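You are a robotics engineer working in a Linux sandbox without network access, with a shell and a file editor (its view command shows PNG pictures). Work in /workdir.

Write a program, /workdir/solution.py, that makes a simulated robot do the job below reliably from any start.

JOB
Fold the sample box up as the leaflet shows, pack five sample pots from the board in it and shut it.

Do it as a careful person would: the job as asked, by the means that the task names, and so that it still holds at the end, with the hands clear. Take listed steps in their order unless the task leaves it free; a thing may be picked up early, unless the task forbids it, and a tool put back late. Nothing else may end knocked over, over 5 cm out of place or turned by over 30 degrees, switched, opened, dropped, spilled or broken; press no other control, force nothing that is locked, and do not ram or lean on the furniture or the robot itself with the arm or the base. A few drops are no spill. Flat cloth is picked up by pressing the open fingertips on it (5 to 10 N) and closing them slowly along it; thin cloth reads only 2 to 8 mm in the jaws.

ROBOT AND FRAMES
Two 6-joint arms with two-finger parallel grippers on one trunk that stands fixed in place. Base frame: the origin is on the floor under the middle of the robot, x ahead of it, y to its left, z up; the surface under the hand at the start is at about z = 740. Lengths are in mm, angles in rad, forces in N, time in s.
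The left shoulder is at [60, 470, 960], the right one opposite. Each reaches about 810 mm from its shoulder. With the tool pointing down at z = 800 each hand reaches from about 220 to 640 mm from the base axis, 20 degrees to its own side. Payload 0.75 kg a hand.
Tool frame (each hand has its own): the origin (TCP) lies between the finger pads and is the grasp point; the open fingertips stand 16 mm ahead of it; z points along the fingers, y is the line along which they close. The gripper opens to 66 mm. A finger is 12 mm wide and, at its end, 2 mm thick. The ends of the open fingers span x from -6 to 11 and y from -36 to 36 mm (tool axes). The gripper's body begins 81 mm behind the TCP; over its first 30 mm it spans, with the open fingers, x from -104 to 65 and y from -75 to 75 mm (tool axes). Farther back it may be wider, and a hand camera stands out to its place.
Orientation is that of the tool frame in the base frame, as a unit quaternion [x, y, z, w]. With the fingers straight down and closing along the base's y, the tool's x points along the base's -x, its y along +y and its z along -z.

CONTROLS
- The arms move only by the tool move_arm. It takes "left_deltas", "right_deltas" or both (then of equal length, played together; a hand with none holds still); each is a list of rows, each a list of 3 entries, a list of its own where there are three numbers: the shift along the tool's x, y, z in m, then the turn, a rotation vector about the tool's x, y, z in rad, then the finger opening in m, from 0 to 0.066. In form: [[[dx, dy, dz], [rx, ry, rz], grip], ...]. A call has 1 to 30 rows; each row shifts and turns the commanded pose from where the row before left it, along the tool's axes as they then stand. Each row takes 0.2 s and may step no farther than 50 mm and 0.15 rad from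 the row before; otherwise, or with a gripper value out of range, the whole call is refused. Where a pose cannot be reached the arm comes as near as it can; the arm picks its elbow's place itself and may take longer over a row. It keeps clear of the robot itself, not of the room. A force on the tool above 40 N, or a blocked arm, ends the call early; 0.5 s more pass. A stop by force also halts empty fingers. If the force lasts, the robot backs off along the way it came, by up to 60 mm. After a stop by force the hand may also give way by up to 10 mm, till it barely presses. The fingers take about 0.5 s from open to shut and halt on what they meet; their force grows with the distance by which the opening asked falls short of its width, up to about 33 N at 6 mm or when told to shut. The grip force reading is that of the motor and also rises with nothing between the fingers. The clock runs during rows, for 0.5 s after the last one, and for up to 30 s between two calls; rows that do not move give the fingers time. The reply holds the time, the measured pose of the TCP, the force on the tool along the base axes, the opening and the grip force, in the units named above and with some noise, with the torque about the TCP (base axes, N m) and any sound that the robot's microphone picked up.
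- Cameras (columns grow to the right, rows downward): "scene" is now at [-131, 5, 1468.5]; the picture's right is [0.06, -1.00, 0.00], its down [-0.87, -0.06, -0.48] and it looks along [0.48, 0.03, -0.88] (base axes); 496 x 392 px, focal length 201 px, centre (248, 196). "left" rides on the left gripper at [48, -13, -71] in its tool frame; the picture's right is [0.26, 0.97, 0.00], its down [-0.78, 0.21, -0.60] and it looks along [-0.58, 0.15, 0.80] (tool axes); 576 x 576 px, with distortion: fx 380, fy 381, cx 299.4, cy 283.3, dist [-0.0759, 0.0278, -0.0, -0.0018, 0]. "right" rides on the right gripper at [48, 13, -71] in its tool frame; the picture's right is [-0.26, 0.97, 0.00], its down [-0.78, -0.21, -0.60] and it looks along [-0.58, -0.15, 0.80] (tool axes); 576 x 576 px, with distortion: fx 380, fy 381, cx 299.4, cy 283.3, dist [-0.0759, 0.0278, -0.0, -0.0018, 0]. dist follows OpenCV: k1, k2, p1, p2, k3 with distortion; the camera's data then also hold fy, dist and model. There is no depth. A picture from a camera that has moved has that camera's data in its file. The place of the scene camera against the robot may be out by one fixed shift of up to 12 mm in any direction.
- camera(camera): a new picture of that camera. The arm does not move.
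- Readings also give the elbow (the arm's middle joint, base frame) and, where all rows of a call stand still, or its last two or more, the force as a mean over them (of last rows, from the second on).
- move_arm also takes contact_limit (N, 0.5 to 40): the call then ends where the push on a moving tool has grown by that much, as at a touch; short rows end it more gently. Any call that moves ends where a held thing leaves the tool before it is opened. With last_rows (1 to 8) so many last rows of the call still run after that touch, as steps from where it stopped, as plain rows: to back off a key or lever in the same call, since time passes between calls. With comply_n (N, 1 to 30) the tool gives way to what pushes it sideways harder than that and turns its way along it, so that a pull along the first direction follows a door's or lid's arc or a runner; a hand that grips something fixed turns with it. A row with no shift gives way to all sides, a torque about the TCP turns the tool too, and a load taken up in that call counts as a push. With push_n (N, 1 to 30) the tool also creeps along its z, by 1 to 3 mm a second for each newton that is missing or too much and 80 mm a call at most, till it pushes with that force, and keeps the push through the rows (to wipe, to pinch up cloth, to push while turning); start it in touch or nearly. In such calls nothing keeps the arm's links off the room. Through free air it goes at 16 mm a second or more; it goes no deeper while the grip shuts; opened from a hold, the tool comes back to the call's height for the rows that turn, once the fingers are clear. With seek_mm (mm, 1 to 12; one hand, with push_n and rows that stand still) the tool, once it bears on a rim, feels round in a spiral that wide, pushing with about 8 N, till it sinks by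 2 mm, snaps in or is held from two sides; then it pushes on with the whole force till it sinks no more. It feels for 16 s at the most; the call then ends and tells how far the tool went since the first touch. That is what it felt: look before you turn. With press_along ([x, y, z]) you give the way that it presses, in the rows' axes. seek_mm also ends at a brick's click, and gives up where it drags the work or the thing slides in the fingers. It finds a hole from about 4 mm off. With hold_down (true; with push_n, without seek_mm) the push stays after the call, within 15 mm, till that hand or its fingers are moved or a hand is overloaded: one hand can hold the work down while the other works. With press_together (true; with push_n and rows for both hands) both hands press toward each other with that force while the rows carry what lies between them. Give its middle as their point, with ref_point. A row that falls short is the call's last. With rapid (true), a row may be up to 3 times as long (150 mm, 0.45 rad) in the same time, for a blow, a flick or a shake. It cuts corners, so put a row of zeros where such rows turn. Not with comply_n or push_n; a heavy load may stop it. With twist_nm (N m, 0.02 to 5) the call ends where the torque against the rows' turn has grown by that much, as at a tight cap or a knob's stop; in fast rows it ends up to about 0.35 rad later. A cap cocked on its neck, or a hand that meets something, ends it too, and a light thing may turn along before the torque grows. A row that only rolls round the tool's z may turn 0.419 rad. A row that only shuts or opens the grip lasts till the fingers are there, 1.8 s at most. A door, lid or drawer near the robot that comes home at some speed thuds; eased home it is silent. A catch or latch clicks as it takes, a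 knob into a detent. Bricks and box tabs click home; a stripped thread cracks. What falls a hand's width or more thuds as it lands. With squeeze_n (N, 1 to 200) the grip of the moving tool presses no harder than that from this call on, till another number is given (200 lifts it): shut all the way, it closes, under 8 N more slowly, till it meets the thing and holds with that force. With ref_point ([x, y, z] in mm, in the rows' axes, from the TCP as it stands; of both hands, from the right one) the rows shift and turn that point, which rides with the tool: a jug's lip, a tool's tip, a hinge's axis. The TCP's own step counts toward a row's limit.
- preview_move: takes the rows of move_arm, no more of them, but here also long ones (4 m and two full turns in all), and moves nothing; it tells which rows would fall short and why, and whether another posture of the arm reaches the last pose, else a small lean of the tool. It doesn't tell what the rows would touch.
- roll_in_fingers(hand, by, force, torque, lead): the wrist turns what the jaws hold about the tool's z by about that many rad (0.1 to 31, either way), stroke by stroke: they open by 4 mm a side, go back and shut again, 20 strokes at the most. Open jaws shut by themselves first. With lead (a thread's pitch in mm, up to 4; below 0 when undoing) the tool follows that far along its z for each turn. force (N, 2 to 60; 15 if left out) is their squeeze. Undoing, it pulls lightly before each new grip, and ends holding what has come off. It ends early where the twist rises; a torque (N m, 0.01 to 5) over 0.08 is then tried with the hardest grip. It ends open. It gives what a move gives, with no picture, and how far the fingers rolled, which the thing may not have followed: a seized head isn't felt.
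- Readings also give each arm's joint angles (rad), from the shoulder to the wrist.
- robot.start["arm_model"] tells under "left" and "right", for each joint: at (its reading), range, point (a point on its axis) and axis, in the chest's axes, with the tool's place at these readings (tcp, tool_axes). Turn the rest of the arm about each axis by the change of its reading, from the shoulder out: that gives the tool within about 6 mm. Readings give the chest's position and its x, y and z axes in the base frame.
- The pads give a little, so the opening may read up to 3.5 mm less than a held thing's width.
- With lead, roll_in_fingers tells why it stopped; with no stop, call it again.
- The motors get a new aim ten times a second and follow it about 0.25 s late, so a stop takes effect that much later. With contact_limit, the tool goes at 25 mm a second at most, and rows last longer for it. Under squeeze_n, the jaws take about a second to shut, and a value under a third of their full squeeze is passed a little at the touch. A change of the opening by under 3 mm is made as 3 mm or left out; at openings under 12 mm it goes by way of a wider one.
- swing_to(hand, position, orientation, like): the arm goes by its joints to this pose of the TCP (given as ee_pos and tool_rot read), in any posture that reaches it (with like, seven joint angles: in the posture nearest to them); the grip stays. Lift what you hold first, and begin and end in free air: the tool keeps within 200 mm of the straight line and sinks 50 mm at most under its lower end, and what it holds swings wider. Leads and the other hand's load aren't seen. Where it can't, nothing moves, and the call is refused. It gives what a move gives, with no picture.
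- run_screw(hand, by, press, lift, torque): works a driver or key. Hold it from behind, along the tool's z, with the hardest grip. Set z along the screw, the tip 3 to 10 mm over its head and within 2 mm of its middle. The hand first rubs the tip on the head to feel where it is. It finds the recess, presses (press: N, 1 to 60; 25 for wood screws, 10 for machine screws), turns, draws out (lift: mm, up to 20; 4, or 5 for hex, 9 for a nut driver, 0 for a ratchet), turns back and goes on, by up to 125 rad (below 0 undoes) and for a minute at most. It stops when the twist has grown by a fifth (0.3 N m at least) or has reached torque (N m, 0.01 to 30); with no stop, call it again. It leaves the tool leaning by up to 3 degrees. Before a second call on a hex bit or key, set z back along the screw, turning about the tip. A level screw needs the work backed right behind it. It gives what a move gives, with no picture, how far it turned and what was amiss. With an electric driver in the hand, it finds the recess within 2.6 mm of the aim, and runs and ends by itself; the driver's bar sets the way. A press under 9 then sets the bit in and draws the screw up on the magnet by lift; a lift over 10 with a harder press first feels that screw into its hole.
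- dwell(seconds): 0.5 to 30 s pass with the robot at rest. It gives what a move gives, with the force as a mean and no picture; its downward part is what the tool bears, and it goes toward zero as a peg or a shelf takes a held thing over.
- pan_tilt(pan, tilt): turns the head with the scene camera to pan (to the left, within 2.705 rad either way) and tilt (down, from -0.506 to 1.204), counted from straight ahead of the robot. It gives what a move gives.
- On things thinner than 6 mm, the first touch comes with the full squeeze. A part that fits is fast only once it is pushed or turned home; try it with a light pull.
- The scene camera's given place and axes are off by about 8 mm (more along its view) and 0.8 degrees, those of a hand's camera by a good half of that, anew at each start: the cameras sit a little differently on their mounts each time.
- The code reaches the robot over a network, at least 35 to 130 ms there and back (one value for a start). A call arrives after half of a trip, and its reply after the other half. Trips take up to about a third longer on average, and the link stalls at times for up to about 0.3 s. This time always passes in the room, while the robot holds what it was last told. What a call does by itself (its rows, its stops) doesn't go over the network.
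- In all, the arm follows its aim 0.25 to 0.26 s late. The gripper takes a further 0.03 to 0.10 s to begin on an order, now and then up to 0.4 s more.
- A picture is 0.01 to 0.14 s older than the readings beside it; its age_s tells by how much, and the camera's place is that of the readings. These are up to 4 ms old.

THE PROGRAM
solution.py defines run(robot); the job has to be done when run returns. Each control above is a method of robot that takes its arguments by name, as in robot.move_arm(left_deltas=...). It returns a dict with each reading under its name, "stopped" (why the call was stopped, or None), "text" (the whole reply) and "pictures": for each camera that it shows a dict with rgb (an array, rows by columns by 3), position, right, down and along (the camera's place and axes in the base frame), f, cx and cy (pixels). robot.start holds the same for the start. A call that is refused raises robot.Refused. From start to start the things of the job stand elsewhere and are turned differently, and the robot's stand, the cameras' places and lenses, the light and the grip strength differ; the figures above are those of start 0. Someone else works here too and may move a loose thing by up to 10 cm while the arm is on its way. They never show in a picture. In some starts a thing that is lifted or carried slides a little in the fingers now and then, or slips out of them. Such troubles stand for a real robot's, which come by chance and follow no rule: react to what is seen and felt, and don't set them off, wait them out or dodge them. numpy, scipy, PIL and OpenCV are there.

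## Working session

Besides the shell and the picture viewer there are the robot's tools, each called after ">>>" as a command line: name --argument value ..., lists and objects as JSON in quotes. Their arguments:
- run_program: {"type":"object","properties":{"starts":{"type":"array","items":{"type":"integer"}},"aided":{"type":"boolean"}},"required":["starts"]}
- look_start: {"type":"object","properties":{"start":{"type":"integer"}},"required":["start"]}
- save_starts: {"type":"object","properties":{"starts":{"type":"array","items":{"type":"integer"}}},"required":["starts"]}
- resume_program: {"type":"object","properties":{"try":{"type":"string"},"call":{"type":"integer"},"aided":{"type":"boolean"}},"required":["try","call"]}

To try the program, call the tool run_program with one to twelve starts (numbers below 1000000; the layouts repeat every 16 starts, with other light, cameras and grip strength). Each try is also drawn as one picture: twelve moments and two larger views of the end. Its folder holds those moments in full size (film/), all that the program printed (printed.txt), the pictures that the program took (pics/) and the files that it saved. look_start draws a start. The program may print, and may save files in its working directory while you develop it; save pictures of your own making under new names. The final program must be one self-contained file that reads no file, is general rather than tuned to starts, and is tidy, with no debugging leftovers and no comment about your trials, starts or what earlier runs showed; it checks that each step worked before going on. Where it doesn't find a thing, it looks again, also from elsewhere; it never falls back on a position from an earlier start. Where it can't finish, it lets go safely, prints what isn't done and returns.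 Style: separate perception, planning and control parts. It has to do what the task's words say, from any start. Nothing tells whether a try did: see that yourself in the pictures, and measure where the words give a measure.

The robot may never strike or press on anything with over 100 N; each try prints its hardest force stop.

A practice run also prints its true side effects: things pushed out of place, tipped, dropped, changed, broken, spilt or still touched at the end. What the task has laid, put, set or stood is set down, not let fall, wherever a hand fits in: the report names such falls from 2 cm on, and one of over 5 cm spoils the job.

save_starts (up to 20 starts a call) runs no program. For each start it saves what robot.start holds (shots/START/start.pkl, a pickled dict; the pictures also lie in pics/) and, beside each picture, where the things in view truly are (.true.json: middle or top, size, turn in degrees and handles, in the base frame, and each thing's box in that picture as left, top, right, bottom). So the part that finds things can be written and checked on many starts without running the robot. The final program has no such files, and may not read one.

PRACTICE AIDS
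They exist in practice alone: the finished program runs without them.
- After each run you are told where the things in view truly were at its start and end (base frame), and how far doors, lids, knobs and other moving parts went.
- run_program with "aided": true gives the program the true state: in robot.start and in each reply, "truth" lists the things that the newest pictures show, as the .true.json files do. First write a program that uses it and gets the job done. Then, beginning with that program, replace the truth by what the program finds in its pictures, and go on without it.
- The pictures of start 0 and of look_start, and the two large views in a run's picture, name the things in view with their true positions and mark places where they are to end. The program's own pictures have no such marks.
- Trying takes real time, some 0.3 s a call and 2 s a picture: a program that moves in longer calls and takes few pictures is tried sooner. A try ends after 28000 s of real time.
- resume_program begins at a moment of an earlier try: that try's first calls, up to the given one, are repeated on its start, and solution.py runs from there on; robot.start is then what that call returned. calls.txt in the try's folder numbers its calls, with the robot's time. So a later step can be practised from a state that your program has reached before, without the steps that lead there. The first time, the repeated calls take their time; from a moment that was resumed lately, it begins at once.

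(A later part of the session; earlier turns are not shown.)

```bash
cd /workdir && cat src/c_plan.py
```

```text
# ======================================================================================================================
# Planning: room for the arms
# ======================================================================================================================

WRIST_REACH, BODY_MARGIN, HAND_MARGIN, FINGER_MARGIN, AMPLE = 597.0, 8.0, 14.0, 2.0, 20.0


def joint_room(joints):
    """For each posture, how far it is from the ends of the arm's range, in mm at the hand."""
    ends = np.minimum(joints - JOINT_RANGE[:, 0], JOINT_RANGE[:, 1] - joints).min(-1)
    upper = np.linalg.norm(UPPER_ARM)
    bend = joints[..., 2] - np.arctan2(UPPER_ARM[0], UPPER_ARM[2])
    stretch = np.sqrt(upper ** 2 + FOREARM ** 2 + 2 * upper * FOREARM * np.cos(bend))
    return np.minimum(200 * (ends - 0.09), WRIST_REACH - stretch)


def ball_room(balls, world, touching=(), leading=()):
    """For each posture, the mm that hand and forearm have to spare, but for panels that they touch or lead along."""
    clear = np.where(ON_FINGER, np.inf, balls[..., 2] - TABLE_Z - CARD)
    for solid in world.fixtures():
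        clear = np.minimum(clear, solid.distance(balls))
    near = np.full_like(clear, np.inf)
    for name, solid in [*world.box.raised_solids().items(), *enumerate(world.contents())]:
        if name not in leading:
            near = np.minimum(near, np.where(ON_FINGER & (name in touching), np.inf, solid.distance(balls)))
    clear, near = clear - BALL_RADII, near - BALL_RADII
    return np.where(ON_FINGER, 3 * (np.minimum(clear, near) - FINGER_MARGIN),
                    np.minimum(clear - BODY_MARGIN, 3 * (near - 2 * FINGER_MARGIN))).min(-1)


def room_between(balls, others):
    """For each posture of one arm, the mm to spare from all the postures of the other."""
    centres, radii = others.reshape(-1, 3), np.tile(BALL_RADII, others[..., 0, 0].size)
    gaps = np.min([cKDTree(centres[radii == radius]).query(balls)[0] - radius for radius in np.unique(radii)], axis=0)
    return (gaps - BALL_RADII).min(-1) - HAND_MARGIN


def park_joints(hand):
    waist = 40.0 if hand == 'left' else 0.0
    return solve_arm(hand, SHOULDER[hand] + vectors(200 * cosd(waist), 200 * sind(waist), 80), hand_rot(waist + 90))


def plan_travel(hand, start, goal, gap, world, others, laden=False):
    """Joint angles along a free way between two postures, lifting the arm as far as needed."""
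    def spare(joints):
        arm = Arm(hand, joints)
        balls = arm.balls(gap)
        rooms = [ball_room(balls, world), room_between(balls, others)]
        if laden:
            solids = [TABLE, *world.fixtures(), *world.box.solids().values()]
            rooms += [solid.distance(arm.tcp + arm.rot @ PADS) - 1.5 * POT_RADIUS for solid in solids]
        return np.min(rooms, axis=0)

    def least_spare(postures):
        return spare(polyline(postures, 0.06)).min()

    def way_out(joints):
        options = joints + grid((-0.2, 0, 0.2), (0, -0.15, -0.3), (-0.3, 0, 0.3), [0], [0], [0])
        options = options[joint_room(options) >= min(joint_room(joints), 0)]
        return max(options, key=lambda option: (min(least_spare([joints, option]), needed), spare(option[None])[0]))

    def lifting(first, last):
        lifts = sorted(itertools.product((0, 0.12, 0.25, 0.4, 0.6), repeat=2), key=sum)
        drawn_in = [np.r_[end[0], park_joints(hand)[1:3], end[3:]] for end in (first, last)]
        for middle, (one, other) in itertools.product(([], drawn_in), lifts):
            yield [first, first - one * np.eye(6)[1], *middle, last - other * np.eye(6)[1], last]

    def routes():
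        yield from lifting(start, goal)
        for route in lifting(way_out(start), way_out(goal)):
            yield [start, *route, goal]

    at_ends = spare(np.array([start, goal])).min()
    for needed in (min(6.0, at_ends - 1), min(0.0, at_ends - 3)):
        for route in routes():
            if least_spare(route) >= needed:
                return polyline(route, 0.17)[1:]
    raise Trouble(f'there is no free way for the {hand} arm')


def leaning(hand, points, lean, roll):
    """Fingers down, the wrist leaning toward the arm's shoulder."""
    x, y, _ = np.moveaxis(SHOULDER[hand] - points, -1, 0)
    return hand_rot(np.degrees(np.arctan2(y, x)), lean) @ turn(2, roll)


def plan_view(hand, seat, points, distance, world, others, near, taken=()):
    """A posture in which the hand's camera sees most of these points, from another side than in the views taken."""
    target = points.mean(0)
    lean, roll, factor = grid(np.arange(-30, 46, 7.5), np.arange(-180, 180, 15.0), [0.8, 1.0, 1.25]).T
    rots = leaning(hand, target, lean, roll)
    along = rots @ seat.rot[:, 2]
    tcps = target - along * (distance * factor)[:, None] - rots @ seat.origin
    joints = solve_arm(hand, tcps, rots)
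    rays = unit((points - tcps[:, None]) @ rots - seat.origin)
    fingers = hand_balls(FULL_GAP)[BALL_SIDES != 0] - seat.origin
    hidden = ((fingers ** 2).sum(-1) - (rays @ fingers.T) ** 2 < (HAND_BALLS[BALL_SIDES != 0, 3] + 3) ** 2).any(-1)
    seen = ~hidden & (np.abs(rays @ seat.rot[:, :2]).max(-1) < 0.7 * rays @ seat.rot[:, 2])
    merit = (80 * seen.mean(-1) - 60 * np.hypot(along[:, 0], along[:, 1]) ** 2 - 50 * np.abs(factor - 1)
             - 4 * np.abs(joints - near).max(-1))
    for view in taken:
        merit += 25 * np.minimum(np.linalg.norm(rots[:, :, 0] - view.carrier().rot[:, 0], axis=-1), 1.4)
    reachable = np.flatnonzero(joint_room(joints) > 5)
    balls = Arm(hand, joints[reachable]).balls(FULL_GAP)
    free = reachable[(ball_room(balls, world) > 12) & (room_between(balls, others) > 10)
                     & (balls[..., 2].min(-1) > TABLE_Z + 70)]
    return joints[free[np.argmax(merit[free])]] if len(free) else None


# ======================================================================================================================
# Planning: the strokes of each step, in the frame of the box
# ======================================================================================================================

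@dataclass(eq=False)
class Way:
    """One way to do a step: named strokes, the panels that the fingers touch, and the panel angles passed through."""
    strokes: dict
    touching: tuple = ()
    stages: tuple = ({},)
    held_on: tuple = ()
    cost: float = 0.0
    frame: Frame = field(default_factory=lambda: Frame.flat(0, 0, 0))
    leading: tuple = ()
    partners: tuple = ()

    def __post_init__(self):
        self.outline = sum((s[np.unique(np.linspace(0, len(s) - 1, 4).astype(int))] for s in self.strokes.values()),
                           next(iter(self.strokes.values()))[0]).placed(self.frame)


@dataclass
class Plan:
    """A way and the hand that takes it; for the other hand, a pose that holds the box down or a plan of its own."""
    way: Way
    hand: str
    merit: float
    hold: Stroke = None
    partner: 'Plan' = None


def on_flap(radius, angle, inward=0.0):
    """In the frame of a crease, a point of its flap."""
    return vectors(-radius * cosd(angle) + inward * sind(angle), 0,
                   CARD / 2 + radius * sind(angle) + inward * cosd(angle))


def level_tilt(gap, clear=0.0):
    """The tilt at which one finger stands on the card and the other is so far off the table."""
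    return -np.degrees(np.arcsin((CARD - clear) / gap))


def seating(flip, lean, beyond=6.0):
    """One finger comes down on the table beyond a flap's edge, and the hand rocks onto the other, behind the crease."""
    outer = vectors(BEHIND - FULL_GAP, 0, 0)
    rots = hand_rot(0, level_tilt(FULL_GAP) + np.array([-SEAT_ROCK, 0, SEAT_ROCK, SEAT_ROCK]), lean, flip)
    above = np.r_[vectors(-beyond, 0, [75, 45, 22, 12, 7]), ramp([-beyond, 0, 7], 7 * Z, 4)]
    return {'descend': Stroke.of_tip(outer + above, rots[0], FULL_GAP, -flip),
            'outer seat': Stroke.of_tip(outer, rots[0], FULL_GAP, -flip),
            'inner seat': Stroke.of_tip(vectors(BEHIND, 0, CARD), rots[1:], FULL_GAP, flip, force=-SEAT_PUSH * Z)}


def pumping(length, flip, lean, lifts):
    """The outer finger takes the flap by its edge, and the hand rocks on the inner one to lift it.

    The flap keeps a part of each lift, so that the next one, from the next of these angles, takes it higher."""
    strokes = {}
    for number, start in enumerate(lifts):
        anchors = vectors((4 if number else BEHIND) - np.interp(RISES, [4, 22], [0, 2]), 0, CARD)
        to_edge = on_flap(length, start + RISES, -CARD / 2) - anchors
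        slopes, width = np.degrees(np.arctan2(to_edge[:, 2], -to_edge[:, 0])), np.linalg.norm(to_edge, axis=1)
        tilts = slopes - slopes[0] + level_tilt(width[0], TIP_CLEAR + start / 15)
        gaps = width * cosd(slopes - tilts)
        closing = np.r_[FULL_GAP, ramp(FULL_GAP, gaps[0], 5), [gaps[0]] * 3]
        opening = np.minimum(gaps[-1] + 3 + 5 * np.arange(9), FULL_GAP)
        skimming = hand_rot(0, level_tilt(closing, TIP_CLEAR + (start + closing - gaps[0]) / 15), lean, flip)
        pinch = Stroke.of_tip(anchors[0], skimming, closing, flip,
                              np.where(closing > gaps[0], closing, gaps[0] - OVERCLOSE), (3, 0, -15.5))
        rock = Stroke.of_tip(anchors, hand_rot(0, tilts, lean, flip), gaps, flip, gaps[0] - OVERCLOSE / 2, (3, 0, -19))
        ease = Stroke.of_tip(anchors[-1], hand_rot(0, np.linspace(tilts[-1], 2, 9), lean, flip), opening, flip)
        strokes.update({f'pinch {number}': pinch, f'rock {number}': rock,
                        f'ease {number}': (rock[[-1, -1]] + ease).pushing(LIGHT_PUSH)})
    return strokes


def firming(hand, crease):
    """The force to add through a rock: an arm that lifts an edge toward itself tends to lose its footing."""
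    away = np.clip(0.15 + 3 * unit(crease.into(SHOULDER[hand]))[0], 0, 1)
    return away * vectors(5, 0, np.interp(RISES, [22, 36], [-6, 0])) @ crease.rot.T


def forking(length, flip, lean):
    """From the end of the prising, one finger goes under the lifted flap, the other comes down on it, and they shut."""
    tilt, gap, depth = -30.0, 34.0, 20.0
    upward, across = vectors(sind(tilt), 0, cosd(tilt)), vectors(cosd(tilt), 0, -sind(tilt))
    beside = on_flap(length, 19, -CARD / 2) - 3 * across
    under = beside - upward * (beside[2] - 3) / upward[2]
    share, rot = np.linspace(0, 1, 9)[1:], hand_rot(0, tilt, lean, flip)
    fork = Stroke.of_tip(np.linspace(vectors(4 - FULL_GAP, 0, 9), under, 9)[1:],
                         hand_rot(0, 4 + (tilt - 4) * share, lean, flip),
                         FULL_GAP + (gap - FULL_GAP) * share ** 2, -flip)
    inner = on_flap(length - depth, np.array([28, 28, 39, 50, 60, 60, 60]), CARD / 2)
    meet = Stroke.of_tip(np.linspace(under + across * gap, inner[0], 6)[1:-1], rot, np.linspace(gap, 14, 6)[1:-1], flip)
    shut = Stroke.of_tip(inner, rot, [14, 14, 10, 6, CARD, CARD, CARD], flip, [14, 14, 10, 6, 0, 0, 0])
    return {'fork': fork, 'shut': meet + shut}, length - depth


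def swinging(radius, start, end, flip, lean, gap=0.0):
    angles = ramp(start, end, 6)
    return Stroke.of_tip(on_flap(radius, angles), hand_rot(0, angles - 90, lean, flip), gap)


def creasing(start, behind, points, flip, lean):
    """With a standing flap between the fingers, one goes down behind it; the other presses it over by these points."""
    anchor = vectors(behind, 0, CARD)
    over = Stroke.of_tip(anchor + 10 * Z, hand_rot(0, 3, lean, flip), FULL_GAP, flip)
    to_flap = np.r_[vectors([-64], 0, [3]), points - anchor]
    gaps, tilts = np.linalg.norm(to_flap, axis=1), np.degrees(np.arctan2(to_flap[:, 2], -to_flap[:, 0]))
    crease = Stroke.of_tip(anchor, hand_rot(0, tilts, lean, flip), gaps, flip, force=-18 * Z)
    part = Stroke.of_tip(np.linspace(start, anchor + 10 * Z, 7)[1:],
                         hand_rot(0, np.linspace(-15, 3, 7)[1:], lean, flip),
                         np.minimum(np.linspace(0, 80, 7)[1:], FULL_GAP), flip)
    back = replace(crease, grip=gaps + 4)[np.r_[-1, len(gaps) - 1:0:-2]].pushing(LIGHT_PUSH)
    return {'part': part, 'anchor': over.shifted(-10 * Z), 'crease': crease,
            'leave': back + over + over.onward(70 * Z, 20)}


SEAT_ROCK, SEAT_PUSH, SEAT_LEVER, TIP_CLEAR, BEHIND = 2.2, 12.0, 56.0, 0.4, 7.0
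PUMP, OVERCLOSE, SWING, SIDE_PEAK, EAR_PEAK, LIGHT_PUSH = 43.0, 11.0, 128.0, 158.0, 147.0, -10 * Z
FLAP_LIFTS, RISES = (0, 17), np.r_[np.linspace(0, 2.1, 5), 3, 4.5, ramp(4.5, PUMP, 3.5)]
LEANS = (0, -12, 12, -24, 24)


def rest_angle(peak):
    """Where a crease springs back to."""
    return 0.65 * (peak - 11)


@functools.cache
def side_ways(name):
    """Ways to fold a side wall up from the table."""
    panel, angles, ways = PANELS[name], ramp(70, SIDE_PEAK, 8), []
    points = np.r_[vectors([-14], 0, [17]), on_flap(np.linspace(24, 30, len(angles)), angles, -CARD / 2)]
    for along, flip, lean in itertools.product((0, -22, 22), (1, -1), LEANS):
        fork, radius = forking(panel.length, flip, lean)
        strokes = {**seating(flip, lean), **pumping(panel.length, flip, lean, FLAP_LIFTS), **fork,
                   'fold': swinging(radius, 60, SWING, flip, lean),
                   'return': swinging(radius, SWING, rest_angle(SWING), flip, lean),
                   **creasing(on_flap(radius, rest_angle(SWING)), 46, points, flip, lean)}
        ways.append(Way(strokes, (name,), ({name: 60}, {name: SWING}), (), abs(along) / 8 + lean ** 2 / 45,
                        panel.frame @ Frame.flat(0, along, 0)))
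    return tuple(ways)


@functools.cache
def ear_ways(name):
    """One finger stands inside the ear, and the other comes round it from outside and takes the ear along.

    The first sweep keeps the finger flat on the ear, so that it cannot push the side wall over and jam the ear."""
    ear, side = PANELS[name], PANELS[PANELS[name].parent]
    outward, onward = -side.frame.rot[:, 0], -ear.frame.rot[:, 0]
    corner, push = vectors(side.crease[0], ear.crease[1], CARD), -16 * Z

    def beside_ear(radius, angle, clear):
        radius, angle, clear = (np.reshape(value, (-1, 1)) for value in (radius, angle, clear))
        return (corner + radius * (cosd(angle) * onward - sind(angle) * outward)
                + clear * (sind(angle) * onward + cosd(angle) * outward))

    def sweeping(radius, start, end, least, flip):
        angles = np.r_[[start] * 3, ramp(start, end, 7)]
        anchor = beside_ear(radius, end, -CARD / 2)[0]
        outer = beside_ear(np.maximum(radius * cosd(end - angles), least), angles,
                           np.r_[28, 20, 13, np.linspace(7, 0, len(angles) - 3)])
        x, y, _ = (anchor - outer).T
        gaps = np.minimum(np.hypot(x, y), FULL_GAP)
        rots = hand_rot(np.degrees(np.arctan2(y, x)), np.interp(gaps, [5, 40], [0, 4]), 0, flip)
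        return Stroke.of_tip(anchor, rots, gaps, flip)

    ways = []
    for flip in (1, -1):
        sweeps = [sweeping(*sweep, flip) for sweep in EAR_SWEEPS]
        strokes = {'descend': sweeps[0][[0] * 3].shifted(vectors(0, 0, [75, 45, 15]))}
< truncated lines 284-730 >
...Finds the ways. Where the box has too little room now, it may go only where it gets more."""
        leeway = place_gaps(self.places, self.places[self.start]) / 25 - 3
        free = np.all([room >= np.minimum(room[self.start] + leeway, 2) for room in (self.room, self.grip)], axis=0)
        nodes = np.arange(len(free)).reshape(self.shape)
        pairs = [(nodes[1:], nodes[:-1], 1), (nodes[:, 1:], nodes[:, :-1], 1), (nodes[1:, 1:], nodes[:-1, :-1], 1.4),
                 (nodes[1:, :-1], nodes[:-1, 1:], 1.4), (nodes, np.roll(nodes, 1, axis=2), 1)]
        one, other, length = (np.concatenate([np.broadcast_to(pair[i], pair[0].shape).ravel() for pair in pairs])
                              for i in range(3))
        kept, tolls = free[one] & free[other], self.step * length * (self.toll[one] + self.toll[other]) / 2
        links = coo_matrix((tolls[kept], (one[kept], other[kept])), (len(free),) * 2)
        self.lengths, self.before = dijkstra(links, directed=False, indices=self.start, return_predecessors=True)

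    def shun(self, place):
        self.toll += 40 * np.exp(-(place_gaps(self.places, place) / 40) ** 2)
        self.explore()

    def path_to(self, node):
        """Places from where the box is to one of the places, in as few straight legs as cost no more than that way."""
        nodes = [node]
        while nodes[0] != self.start:
            nodes.insert(0, self.before[nodes[0]])
        corners, scale = self.places[nodes], np.array([1, 1, YAW_TO_MM])
        corners[:, 2] = np.unwrap(corners[:, 2], period=360)
        path, first, tolls = [corners[:1]], 0, self.toll.reshape(self.shape)
        while first < len(nodes) - 1:
            for last in range(len(nodes) - 1, first, -1):
                leg = ramp(corners[first] * scale, corners[last] * scale, 12) / scale
                cells = (leg - self.places[0]) * scale / self.step
                passed = map_coordinates(tolls, cells.T, order=1, mode='grid-wrap')
                allowed = self.toll[nodes[first + 1:last + 1]]
                if passed.max() <= allowed.max() + 0.5 and (passed - 1).sum() <= (allowed - 1).sum() + 2:
                    break
            path.append(leg)
            first = last
        return np.concatenate(path)


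@functools.cache
def reach_table(ways):
    """The room that an arm has in the best of these ways, by distance and yaw of the box as seen from its shoulder."""
    places = grid(SHOULDER['left'][0] + REACH_RADII, SHOULDER['left'][1:2], REACH_YAWS)
    rots, origins = turn(2, places[:, 2:]), vectors(places[:, :1], places[:, 1:2], TABLE_Z)
    best = np.full(len(places), -40.0)
    for way in sorted(ways, key=lambda way: way.cost):
        marks, chosen = np.c_[way.outline.tcp, 200 * way.outline.rot.reshape(-1, 9)], [0]
        for _ in range(6):
            chosen.append(np.argmax(cdist(marks, marks[chosen]).min(-1)))
        poses, open_ = way.outline[sorted(chosen)], best < AMPLE - way.cost
        joints = solve_arm('left', rotate(rots[open_], poses.tcp) + origins[open_], rots[open_] @ poses.rot)
        spare = np.where(np.ptp(joints[..., 3:], axis=1).max(-1) < 3.6, joint_room(joints).min(-1), -40)
        best[open_] = np.maximum(best[open_], np.minimum(spare, 2 * AMPLE) - way.cost)
    return best.reshape(len(REACH_RADII), -1)


def reach_at(ways, places, hands=HANDS):
    """A quick guess at the merit of the best plan for each of many places of the box."""
    best = np.full(len(places), -np.inf)
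    for hand in hands:
        x, y = (places[:, :2] - SHOULDER[hand][:2]).T
        at = [(np.hypot(x, y) - REACH_RADII[0]) / np.diff(REACH_RADII)[0],
              (wrap(places[:, 2] - np.degrees(np.arctan2(y, x))) - REACH_YAWS[0]) / np.diff(REACH_YAWS)[0]]
        merit = map_coordinates(reach_table(ways), at, order=1, mode='nearest')
        if ways[0].held_on:
            spots = laid_out(hold_spots(ways[0]), places)
            merit = np.minimum(merit, HOLDER_REACH - np.linalg.norm(spots - SHOULDER[OTHER[hand]][:2], axis=-1).min(-1))
        if ways[0].partners:
            partner_merit = reach_at(ways[0].partners, places, [OTHER[hand]])
            merit = np.min([merit, partner_merit, bracing_room(OTHER[hand], places)], axis=0)
        best = np.maximum(best, merit)
    return best


def best_station(floor, world, agenda, tries=60):
    """The place from which most of the coming steps can be done. The agenda lists groups of steps in their order."""
    def worth(merits):
        total, onward, merits = 0.0, True, iter(merits)
        for group in agenda:
            group = np.array([next(merits) for _ in group])
            total = total + onward * (np.clip(group / GOOD_ROOM, 0, 1) * (1 + np.clip(group, 0, AMPLE) / 100)).sum(0)
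            onward = onward & (group >= GOOD_ROOM).all(0)
        return total

    steps, nodes = sum(agenda, []), np.flatnonzero(np.isfinite(floor.lengths))
    places = floor.places[nodes]
    tolls = floor.lengths[nodes] / 1500 + sum(np.maximum(1 - room[nodes] / PASSING_ROOM, 0)
                                              for room in (floor.room, floor.grip))
    guesses, stages = [], itertools.accumulate((step.result for step in steps), Box.bent, initial=world.box)
    for step, box in zip(steps, stages):
        guesses.append(np.minimum(reach_at(step.ways(box), places), floor.work_room(box, step.ways(box)[0], places)))
    guesses = np.array(guesses)
    hopes, best, best_worth = np.where(worth(guesses) > 0, worth(guesses) - tolls, -np.inf), None, -np.inf
    for attempt in range(tries):
        at = np.argmax(hopes)
        if hopes[at] <= best_worth + attempt / tries:
            break
        merits, there = np.full(len(steps), -1.0), world.at(places[at])
        for number, step in enumerate(steps):
            hoped = np.r_[merits[:number], guesses[number:, at]]
            if worth(hoped) > worth(np.r_[merits[:number], -1, hoped[number + 1:]]):
                plan = choose(step.ways(there.box), there, AMPLE - 5)
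                merits[number] = max(plan.merit, 0.5) if plan else -1
            there = there.bent(step.result)
        if worth(merits) > 0 and worth(merits) - tolls[at] > best_worth:
            best, best_worth = nodes[at], worth(merits) - tolls[at]
        gaps = place_gaps(places, places[at])
        hopes -= (hopes[at] - worth(merits) + tolls[at]) * np.exp(-(gaps / 70) ** 2)
        hopes[gaps < 25] = -np.inf
    return best


def plan_slide(world, path, spent=()):
    """The hold with which the box can be moved farthest along a path, and the part of the path that it allows."""
    best, rots = (1, np.inf, None), turn(2, path[:, 2])
    for way, hand in itertools.product(sum(grip_ways(world.box), ()), HANDS):
        cost, held = way.cost + AMPLE * spent.count(way), way.strokes['hold'][-1].placed(way.frame)
        joints = solve_arm(hand, rotate(rots, held.tcp) + vectors(*path[:, :2].T, TABLE_Z), rots @ held.rot)
        spare = np.where(np.abs(np.diff(joints, axis=0, prepend=joints[:1])).max(-1) < 0.6, joint_room(joints), -1)
        if spare[:2].min() < 0 or not choose([way], world.at(path[0]), hands=[hand]):
            continue
        spare = np.minimum(spare, ball_room(Arm(hand, joints).balls(34.0), world.at(FAR_AWAY)))
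        for count in range(np.argmax(np.r_[spare, -1] < 0), 1, -1):
            merit = min(spare[:count].min(), AMPLE) - cost
            if (count, merit) > best[:2] and choose([way], world.at(path[count - 1]), hands=[hand]):
                best = (count, merit, Plan(way, hand, merit))
    return best[2], path[:best[0]]


def plan_station(world, agenda, snags=()):
    """A path to the best place for the coming steps, along which the box can be held all the way; or None."""
    floor = Floor(world)
    for snag in snags:
        floor.shun(snag)
    for _ in range(5):
        node = best_station(floor, world, agenda)
        if node is None:
            break
        path = rest = floor.path_to(node)
        while len(rest) > 1 and (count := len(plan_slide(world, rest)[1])) > 1:
            rest = rest[count - 1:]
        if len(rest) == 1:
            return path
        floor.shun(rest[:3][-1])
    return None


@dataclass
class Step:
    """A step of the job: the panels that it moves, the angles at which it leaves them, and the least that will do."""
    name: str
    kind: str
    panels: tuple
    result: dict
    least: dict

    def ways(self, box):
        for_panel = {'side': side_ways, 'ear': ear_ways, 'wall': wall_ways}
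        if self.kind in for_panel:
            return for_panel[self.kind](self.panels[0])
        if self.kind == 'back':
            return back_ways(lid_slope(box))
        if self.kind in ('wing', 'flap'):
            shape = lid_slope(box), 15 * round(box.angles[self.name] / 15)
            return flap_ways(*shape) if self.kind == 'flap' else wing_ways(self.name, *shape)
        if self.kind == 'lid':
            return lid_ways(box.angles['back wall'] + box.angles['lid'] > 78)
        return {'front': front_ways, 'pots': pack_ways}[self.kind]()

    def doubts(self):
        """For each panel that has to be looked for if the step goes wrong, the most that its angle can then be."""
        return {name: min({**RAISED, **self.result}[name] + 45, 112) for name in self.panels if self.kind != 'lid'}

    def guesses(self):
        """The shapes of the box to choose from if the step goes wrong. A lid that is not tucked in springs open."""
        return (*LID_OPEN, SHUT) if self.kind == 'lid' else ({},)

    def holds(self, box):
        return all(box.angles[name] >= least for name, least in self.least.items())


def flap_step(name, kind, angle):
    return Step(name, kind, (*LID[:2], name), {name: angle}, {name: angle - 15})


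RAISED = {'back wall': 41.0, 'lid': 2.0, 'lid flap': 0.0}
FOLDING = [[Step(name, 'side', (name,), {name: 86.0}, {name: 71}) for name in SIDES],
           [Step(name, 'ear', (name,), {name: 85.0, PANELS[name].parent: 80.0}, {name: 76})
            for name in PANELS if 'ear' in name],
           [Step(f'{name} upright', 'wall', (name,), {name: 85.0}, {name: 78}) for name in SIDES],
           [Step('front wall', 'front', ('front wall', 'inner wall'), ROLLED, dict.fromkeys(FRONT[:3], 78))],
           [Step('back wall', 'back', tuple(RAISED), RAISED, {'back wall': 30})],
           [flap_step(name, 'wing', 100.0) for name in LID if 'wing' in name],
           [flap_step('lid flap', 'flap', 66.0)]]
PACKING = [[Step('pots', 'pots', (), {}, {})]]
CLOSING = [[Step('lid', 'lid', ('back wall', 'lid', 'lid flap'), SHUT, {'back wall': 80, 'lid': 80})]]


# ======================================================================================================================
# Planning: the pots
# ======================================================================================================================

POT_SPOTS = np.array([(-52, 27), (52, 27), (0, 0), (-52, -27), (52, -27)], float)
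GRIP_HEADINGS, GRIP_LEANS = np.arange(-180, 180, 15.0), np.array([0.0, -12, 12, -24, 24, -34, 34])
GRIP_HEIGHT, HOVER, NEAR, RELEASE_GAP = 18.0, 80.0, 26.0, 49.0


@dataclass
class Carry:
    """A hand, the feet of a pot before and after it is carried, and the poses of the hand as seen from each."""
    hand: str
    start: np.ndarray
    goal: np.ndarray
    pick: Stroke
    place: Stroke
    merit: float


def pot_grips(gap):
    headings, leans = grid(GRIP_HEADINGS, GRIP_LEANS).T
    return Stroke.of_pads(GRIP_HEIGHT * Z, hand_rot(headings, 0, leans), gap)


@functools.cache
def pack_ways():
    """Ways for one hand to come over the corner spots, which tell whether the box can be packed where it stands."""
    corners = vectors(*POT_SPOTS[POT_SPOTS.any(-1)].T, CARD + GRIP_HEIGHT + HOVER / 2)
    return tuple(Way({'over': Stroke.of_pads(corners, hand_rot(heading, 0, lean), RELEASE_GAP)}, cost=abs(lean) / 4)
                 for heading, lean in itertools.product(range(0, 360, 45), LEANS[:3]))


def rate_grips(hand, foot, gap, world):
    """The merit of each grip on a pot that stands here, by heading and lean."""
    grips = pot_grips(gap).shifted(foot)
    joints = solve_arm(hand, grips.tcp + np.linspace(0, HOVER, 3)[:, None, None] * Z, grips.rot)
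    spare = np.where(np.ptp(joints, axis=0).max(-1) < 1, joint_room(joints).min(0), -1)
    reached = spare >= 0
    if reached.any():
        spare[reached] = np.minimum(spare[reached], ball_room(Arm(hand, joints[:, reached]).balls(gap), world).min(0))
    merit = np.where(spare >= 0, np.minimum(spare, AMPLE) - np.abs(joints[0, :, 5]), -np.inf)
    return merit.reshape(len(GRIP_HEADINGS), -1) - np.abs(GRIP_LEANS) / 4


def plan_carry(hand, world, start, goal):
    """The pot keeps upright if the hand leans alike at both ends."""
    world = world.without(start)
    picks, places = rate_grips(hand, start, FULL_GAP, world), rate_grips(hand, goal, RELEASE_GAP, world)
    merits = np.minimum(picks.max(0), places.max(0))
    lean = int(np.argmax(merits))
    pick, place = (int(np.argmax(rated[:, lean])) * len(GRIP_LEANS) + lean for rated in (picks, places))
    return Carry(hand, start, goal, pot_grips(FULL_GAP)[pick], pot_grips(RELEASE_GAP)[place], merits[lean])


def plan_packing(world):
    """The next carry: of a pot into the box, or else to a free place where the arm nearer to the box can take it."""
    def distance(hand, point):
        return np.linalg.norm(point[:2] - SHOULDER[hand][:2])

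    free = [world.box.frame.out([*spot, CARD]) for spot in POT_SPOTS
            if all(np.linalg.norm(spot - taken) > 2 * POT_RADIUS + 3 for taken in world.packed)]
    near, far = sorted(HANDS, key=lambda hand: distance(hand, world.box.frame.origin))
    pots, fallback = sorted(world.pots, key=lambda pot: distance(near, pot)), []
    for hand, pot in itertools.product((near, far), pots):
        for goal in sorted(free, key=lambda goal: -distance(OTHER[hand], goal)):
            fallback.append(plan_carry(hand, world, pot, goal))
            if fallback[-1].merit >= GOOD_ROOM:
                return fallback[-1]
    solids = [*world.things()[1:], *world.box.solids().values()]
    stops = [world.foot(x, y) for x, y in grid(np.arange(270, 600, 25.0), np.arange(-200, 250, 25.0))]
    stops = [stop for stop in stops if min(solid.distance(stop + 10 * Z) for solid in solids) > 2.6 * POT_RADIUS
             and np.ptp([world.foot(*stop[:2] + 1.3 * POT_RADIUS * way)[2] for way in grid((-1, 1), (-1, 1))]) == 0]
    for stop in sorted(stops, key=lambda stop: max(distance(hand, stop) for hand in HANDS))[:12] if pots else ():
        onward = max((plan_carry(near, world, stop, goal).merit for goal in free), default=-np.inf)
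        relay = plan_carry(far, world, pots[0], stop)
        fallback.append(replace(relay, merit=min(relay.merit, onward)))
        if fallback[-1].merit >= GOOD_ROOM:
            break
    best = max(fallback, key=lambda carry: carry.merit, default=None)
    return best if best and np.isfinite(best.merit) else None
```

```bash
cd /workdir && sed -n 283,520p src/c_plan.py
```

```text
        strokes = {'descend': sweeps[0][[0] * 3].shifted(vectors(0, 0, [75, 45, 15]))}
        for number, (sweep, onward_sweep) in enumerate(zip(sweeps, sweeps[1:] + [None])):
            back = sweep[[-1, -1, -2, -3, -4, -5, -6, -8, -10, 1, 0, 0]].pushing(LIGHT_PUSH)
            if onward_sweep:
                ends = sweep[0] + onward_sweep[0]
                rots = Slerp([0, 4], Rotation.from_matrix(ends.rot))(range(5)).as_matrix()
                above = Stroke.of_tip(np.linspace(*ends.tip, 5) + 10 * Z, rots, FULL_GAP, flip)
            else:
                above = back.onward(70 * Z, 18).pushing(0)
            strokes.update({f'anchor {number}': sweep[0], f'return {number}': back + above,
                            f'sweep {number}': (sweep + sweep[[-1] * 2].shut()).pushing(push)})
        ways.append(Way(strokes, (name, ear.parent), tuple({name: angle} for angle in (0, 60, EAR_PEAK))))
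    return tuple(ways)


EAR_SWEEPS = ((47, 0, 56, 26), (40, 26, 110, 30), (50, 58, EAR_PEAK, 30))
FRONT = ('front wall', 'wall top', 'inner wall', 'left front ear', 'right front ear')
SIDES = ('left side', 'right side')
LID = ('back wall', 'lid', 'left lid wing', 'right lid wing', 'lid flap')
ROLLED, TWIST_TILT = dict.fromkeys(FRONT + SIDES, 90.0), -52.0


def raising(flip, lean):
    """The edge of the inner wall is bent up a little; the outer finger goes under it and lifts the front wall by it.

    The finger keeps to a circle that holds the three panels taut."""
    def outer(points, tilts=-45):
        return Stroke.of_tip(points, hand_rot(0, tilts, lean, flip), FULL_GAP, -flip)

    bending = {**seating(flip, lean),
               **pumping(PANELS['wall top'].length + PANELS['inner wall'].length, flip, lean, FLAP_LIFTS[:1])}
    under = (outer(np.linspace((-109, 0, 6), (-111, 0, 5), 8), np.linspace(-4, -45, 8))
             + outer(polyline([(-105, 0, 5), (-99, 0, 5.5), (-87, 0, 9)], 6.5)))
    slopes, sink = ramp(1, 86, 5), outer(on_flap(88, ramp(86, 27, 9)))
    return {**{name: stroke.shifted(-PANELS['front wall'].length * X) for name, stroke in bending.items()},
            'stand': under + outer(on_flap(np.interp(slopes, [15, 86], [87, 90]), slopes)), 'sink': sink,
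            'enter': sink[[-1] * 4].shifted(np.outer([-70, -45, -20, 0], sink.rot[-1, :, 2]))}


def twisting(flip, lean):
    """The fingers hold inner wall and wall top flat between them, so that only the crease at their tips can give."""
    wall, tilt = TWIST_TILT + 90, TWIST_TILT
    hinge, rot = on_flap(PANELS['front wall'].length, wall), hand_rot(0, tilt, lean, flip)
    gaps, tilts = np.r_[ramp(44, 6, 7), 3, 3, 3], ramp(tilt, tilt + 90, 6)
    insert = Stroke.of_tip(on_flap(ramp(86, PANELS['front wall'].length, 8), wall), rot, 44)
    twist = Stroke.of_tip(hinge, hand_rot(0, tilts, lean, flip), CARD, 0, 0)
    shares = np.linspace(0, 1, 9)[1:]
    part = Stroke.of_tip(on_flap(49 - 4 * shares, wall, -CARD / 2 - 6 * shares),
                         hand_rot(0, tilt + 50 * (1 - shares), lean, flip),
                         np.minimum(130 * shares, FULL_GAP), -flip)
    return {'clamp': insert + Stroke.of_tip(hinge, rot, gaps, 0, gaps * (gaps > CARD)), 'twist': twist,
            'part': twist[np.flatnonzero(tilts > tilt + 46)[::-1]] + part}


def rolling(flip, lean):
    """The outer finger backs the front wall, the inner one takes the inner wall down, and both squeeze it home."""
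    walls = ramp(TWIST_TILT + 85, 90, 7)
    rear = Stroke.of_tip(on_flap(45.5, walls, -CARD / 2), hand_rot(0, TWIST_TILT, lean, flip), FULL_GAP, -flip,
                         force=np.outer(walls / 90, 3 * X))

    def outside(heights, tilts, gaps, grips, inward, down):
        return Stroke.of_tip(vectors(-CARD / 2, 0, heights), hand_rot(0, tilts, lean, flip), gaps, -flip, grips,
                             vectors(inward, 0, np.negative(down)))

    gaps, tilts, heights, down = polyline([(FULL_GAP, TWIST_TILT, 47, 0), (22, -45, 47, 0), (22, -25, 46, 8),
                                           (23, -3, 45, 10), (35, -3, 38, 5), (36, 2, 28, 5), (36, 2, 9, 3)], 4).T
    closing = np.r_[ramp(36, 10, 2), 10, 10, 10]
    opened = outside(12, [4, 2, 0], 34, 34, 0, 0)
    return {'rear': rear, 'roll': outside(heights, tilts, gaps, gaps, 3, down),
            'squeeze': outside(9, np.interp(closing, [10, 26], [-1, 2]), closing,
                               np.minimum(closing, 2 * closing - 26), 3, 3),
            'shear': outside(9, np.r_[ramp(-2, 7, 1.5), 7, 7], 10, 0, 3, 6),
            'regrip': outside(9, [6, 3, 0, -3, -3, -3, -3, -3], [14] * 4 + [10] * 4, [14] * 4 + [0] * 4, 0, 0),
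            'leave': opened + opened.onward(70 * Z, 20)}


@functools.cache
def front_ways():
    """Ways to raise the front wall and to roll it over the ears, with the body of the hand well between the ears."""
    ways, stages = [], ({}, {'front wall': 45}, {'front wall': 75}, ROLLED)
    for flip, lean in itertools.product((1, -1), (0, -11, 11, -18, 18)):
        strokes = {**raising(flip, lean), **twisting(flip, lean), **rolling(flip, lean)}
        for along in 2.5 * flip - 0.78 * lean + np.array([0, -10, 10]):
            frame = PANELS['front wall'].frame @ Frame.flat(0, along, 0)
            ways.append(Way(strokes, FRONT, stages, ('rear of base',), abs(along) / 8 + lean ** 2 / 45, frame, FRONT))
    return tuple(ways)


@functools.cache
def wall_ways(name, angle=80.0):
    """Ways to take hold of a side wall that stands at about this angle, and to leave it upright."""
    ways = []
    for along, flip, lean in itertools.product((0, -30, 30), (1, -1), (0, -20, 20, -34, 34)):
        descend = Stroke.of_tip(on_flap(30, angle) + vectors(0, 0, [60, 35, 15, 0]),
                                hand_rot(0, angle - 90, lean, flip), 40)
        upright = swinging(30, angle, 90 if angle == 90 else 97, flip, lean)
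        opened = upright[[-1] * 3].opened(34)
        strokes = {'descend': descend, 'hold': descend[[-1] * 4].opened(0),
                   'leave': upright + upright[[-1] * 3] + opened + opened.onward(60 * Z, 20)}
        ways.append(Way(strokes, (name,), cost=abs(along) / 8 + abs(lean) / 3,
                        frame=PANELS[name].frame @ Frame.flat(0, along, 0)))
    return tuple(ways)


@functools.cache
def drag_ways():
    """Ways to drag the flat blank with a fingertip."""
    ways = []
    for heading, y in itertools.product(range(0, 360, 45), (30, 60)):
        descend = Stroke.of_tip(vectors(0, y, CARD + np.array([170, 120, 70, 40, 20, 10])), hand_rot(heading))
        ways.append(Way({'descend': descend, 'hold': descend[-1].shifted(-10 * Z), 'leave': descend[:1:-1]}))
    return tuple(ways)


def grip_ways(box):
    """Sets of ways to move the box: one for each side wall that stands, or else the ways to drag it."""
    angle = 90.0 if box.angles['front wall'] > 50 else 80.0
    return [wall_ways(name, angle) for name in SIDES if box.angles[name] > 50] or [drag_ways()]


def lid_slope(box):
    """The slope from the foot of the back wall to the end of the lid, to the nearest four degrees."""
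    return 4 * round((box.angles['back wall'] + box.angles['lid'] * PANELS['lid'].length / LID_REACH) / 4)


def lid_raised(name, slope):
    """In the frame of a flap of the lid, the move that takes the flat lid to this slope."""
    return PANELS[name].frame.inverse() @ PANELS['back wall'].folded(slope) @ PANELS[name].frame


def holding(name, along, flip, lean, shapes):
    """Poses on a flap of the lid, each for a slope of the lid, an angle of the flap, and a distance from its crease."""
    poses = [Stroke.of_pads(on_flap(radius, angle) + along * Y, hand_rot(0, angle - 90, lean, flip))
             .placed(lid_raised(name, slope)) for slope, angle, radius in shapes]
    return sum(poses[1:], poses[0])


def bending(name, along, flip, lean, start, peak, end):
    """The fingers take a flap of the raised lid, move it from the start to the peak and to the end, and let it go."""
    first, rise, sink = (holding(name, along, flip, lean, shapes)
                         for shapes in ([start], ramp(start, peak, 5), ramp(peak, end, 5)))
    opened, aside = sink[[-1] * 3].opened(34), -flip * ENTRY_ASIDE * first.rot[0, :, 1]
    entry = aside + np.outer([-70, -45, -20, 2], first.rot[0, :, 2])
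    return {'descend': first[[0] * 4].opened(FULL_GAP).shifted(entry),
            'hold': first[[0] * 6].shifted(np.outer(np.linspace(1, 0, 6), aside)), 'rise': rise, 'sink': sink,
            'leave': opened + opened.onward(-60 * opened.rot[0, :, 2], 20)}


def pinching(name, along, flip, lean, slope):
    """One finger comes under the raised lid while the other pushes its wing over, and they squeeze the two together."""
    def upper(path):
        inward, heights, gaps, grips = np.transpose(path)
        return Stroke.of_tip(vectors(inward, along, heights), hand_rot(0, -90, lean, flip), gaps, flip,
                             grips).placed(lid_raised(name, slope))

    return {'push': upper(polyline([(-55, 24, 40, 40), (-10, 24, 40, 40), (8, 22, 36, 36), (18, 20, 22, 22), (28, 14, 14, 14)], 7)),
            'squeeze': upper([(30, 11, 11, 0)] * 4),
            'away': upper(polyline([(28, 16, 20, 20), (10, 36, 50, 50), (-55, 36, 50, 50)], 14))}


def lifting_lid(flip, lean):
    """The edge of the flat lid is bent up a little; the outer finger goes under it and lifts the lid off the table."""
    def outer(points, tilts=-45, gaps=FULL_GAP):
        return Stroke.of_tip(points, hand_rot(0, tilts, lean, flip), gaps, -flip, gaps * (gaps > CARD))

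    under = (outer(np.linspace((-59, 0, 6), (-56, 0, 5), 8), np.linspace(-4, -45, 8))
             + outer(polyline([(-50, 0, 5), (-36, 0, 5), (-25, 0, 7)], 6)))
    slopes = ramp(2, LIFTED[0] + 1, 3)
    lift = outer(LID_REACH * X + on_flap(LID_REACH + np.interp(slopes, [2, 23], [24, 16]), slopes, -CARD / 2))
    return {**seating(flip, lean), **pumping(PANELS['lid flap'].length, flip, lean, FLAP_LIFTS[:1]),
            'lift': under + lift, 'hold': outer(lift.tip[-1], gaps=np.r_[ramp(FULL_GAP, 10, 10), [CARD] * 3])}


@functools.cache
def back_ways(slope):
    """Ways to raise the back wall by the end of the lid, which is kept taut."""
    ways, stages = [], tuple({'back wall': angle} for angle in (slope, 45, 90))
    for (held_on, cost), flip, lean in itertools.product(LID_HOLDS.items(), (1, -1), LEANS):
        start = (slope, *LIFTED[1:]) if slope > LYING else LIFTED
        strokes = bending('lid flap', 0, flip, lean, start, (BACK_PEAK, -4, start[2] + 2), (46, -4, start[2] + 2))
        if slope <= LYING:
            strokes = {**lifting_lid(flip, lean), **{name: strokes[name] for name in ('rise', 'sink', 'leave')}}
        ways.append(Way(strokes, (), stages, held_on, cost + lean ** 2 / 45, PANELS['lid flap'].frame, LID))
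    return tuple(ways)


@functools.cache
def wing_ways(name, slope, angle):
    """Ways to stand a wing up, if it does not stand yet, and to crease it. The fingers come from the lid's end."""
    ways, upward = [], PANELS[name].frame.rot[1, 1].round()
    for (held_on, cost), flip, lean in itertools.product(LID_HOLDS.items(), (1, -1), (60, 45, 30)):
        strokes, stands = pinching(name, 20 * upward, flip, lean * upward, slope), rest_angle(WING_PEAK)
        if angle < stands - 10:
            shapes = [(slope, turned, 27) for turned in (max(angle, 10), WING_PEAK, stands)]
            around = [(slope, turned, 62) for turned in ramp(stands, 0, 8)]
            strokes = {**bending(name, 14 * upward, flip, lean * upward, *shapes), **strokes,
                       'around': holding(name, 45 * upward, flip, lean * upward, around).opened(40)}
        else:
            strokes = {'descend': strokes['push'][[0]].shifted(50 * Z).onward(-50 * Z, 15), **strokes}
        ways.append(Way(strokes, (), ({name: angle}, {name: WING_PEAK}), held_on, cost / 2, PANELS[name].frame, LID))
    return tuple(ways)


@functools.cache
def flap_ways(slope, angle):
    """Ways to fold the flap of the lid. Where the hand cannot tilt that far, it rocks the box toward the lid a bit."""
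    ways = []
    for dip, flip, lean in itertools.product((0, 10, 20), (1, -1), LEANS):
        strokes = bending('lid flap', 0, flip, lean, (slope, max(angle, 30), 24), (slope - dip, FLAP_PEAK, 24),
                          (slope, rest_angle(FLAP_PEAK), 24))
        stages = {'lid flap': angle}, {'lid flap': FLAP_PEAK, 'back wall': slope - dip}
        ways.append(Way(strokes, (), stages, (), dip / 4 + lean ** 2 / 45, PANELS['lid flap'].frame, LID))
    return tuple(ways)


def lid_top(slope, along):
    """A point on the outside of the lid, so far from its hinge, while the back wall stands."""
    return vectors(0, 74 - along * cosd(slope) + CARD / 2 * sind(slope),
                   50.7 + along * sind(slope) + CARD / 2 * cosd(slope))


@functools.cache
def tuck_ways():
    """Ways for the hand in front: it keeps the box from sliding, then takes the lid's edge and tucks the flap in."""
    ways = []
    for (tilt, gap, inmost), flip, lean in itertools.product(((-25, 35, 104), (-15, 40, 97)), (1, -1), LID_LEANS):
        def fork(points, tilts=tilt):
            return Stroke.of_tip(points, hand_rot(90, tilts, lean, flip), gap, flip)

        edge = inmost + 26
        around = polyline([(0, -84, 38), (0, -102, 60), (0, -102, 150), (0, -24, 178)], 14)
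        slopes = ramp(50, 25, 2.5)
        pressed = fork(lid_top(np.array([7, 5, 3.5, 2, 1, 0.5]), 128))
        strokes = {'descend': fork(polyline([(0, -92, 110), (0, -86, 38), (0, -77, 36)], 15), -38),
                   'around': fork(around, np.interp(range(len(around)), [3, 9], [-38, tilt])),
                   'take': fork(np.r_[[(0, -16, 164)], lid_top(slopes, edge - (slopes - 25) / 5)]),
                   'push': fork(lid_top(np.linspace(25, 21, 9), np.linspace(edge, inmost, 9))),
                   'tuck': fork(lid_top(ramp(21, 11, 2), inmost + np.array([0, 0, 1, 2, 3]))),
```

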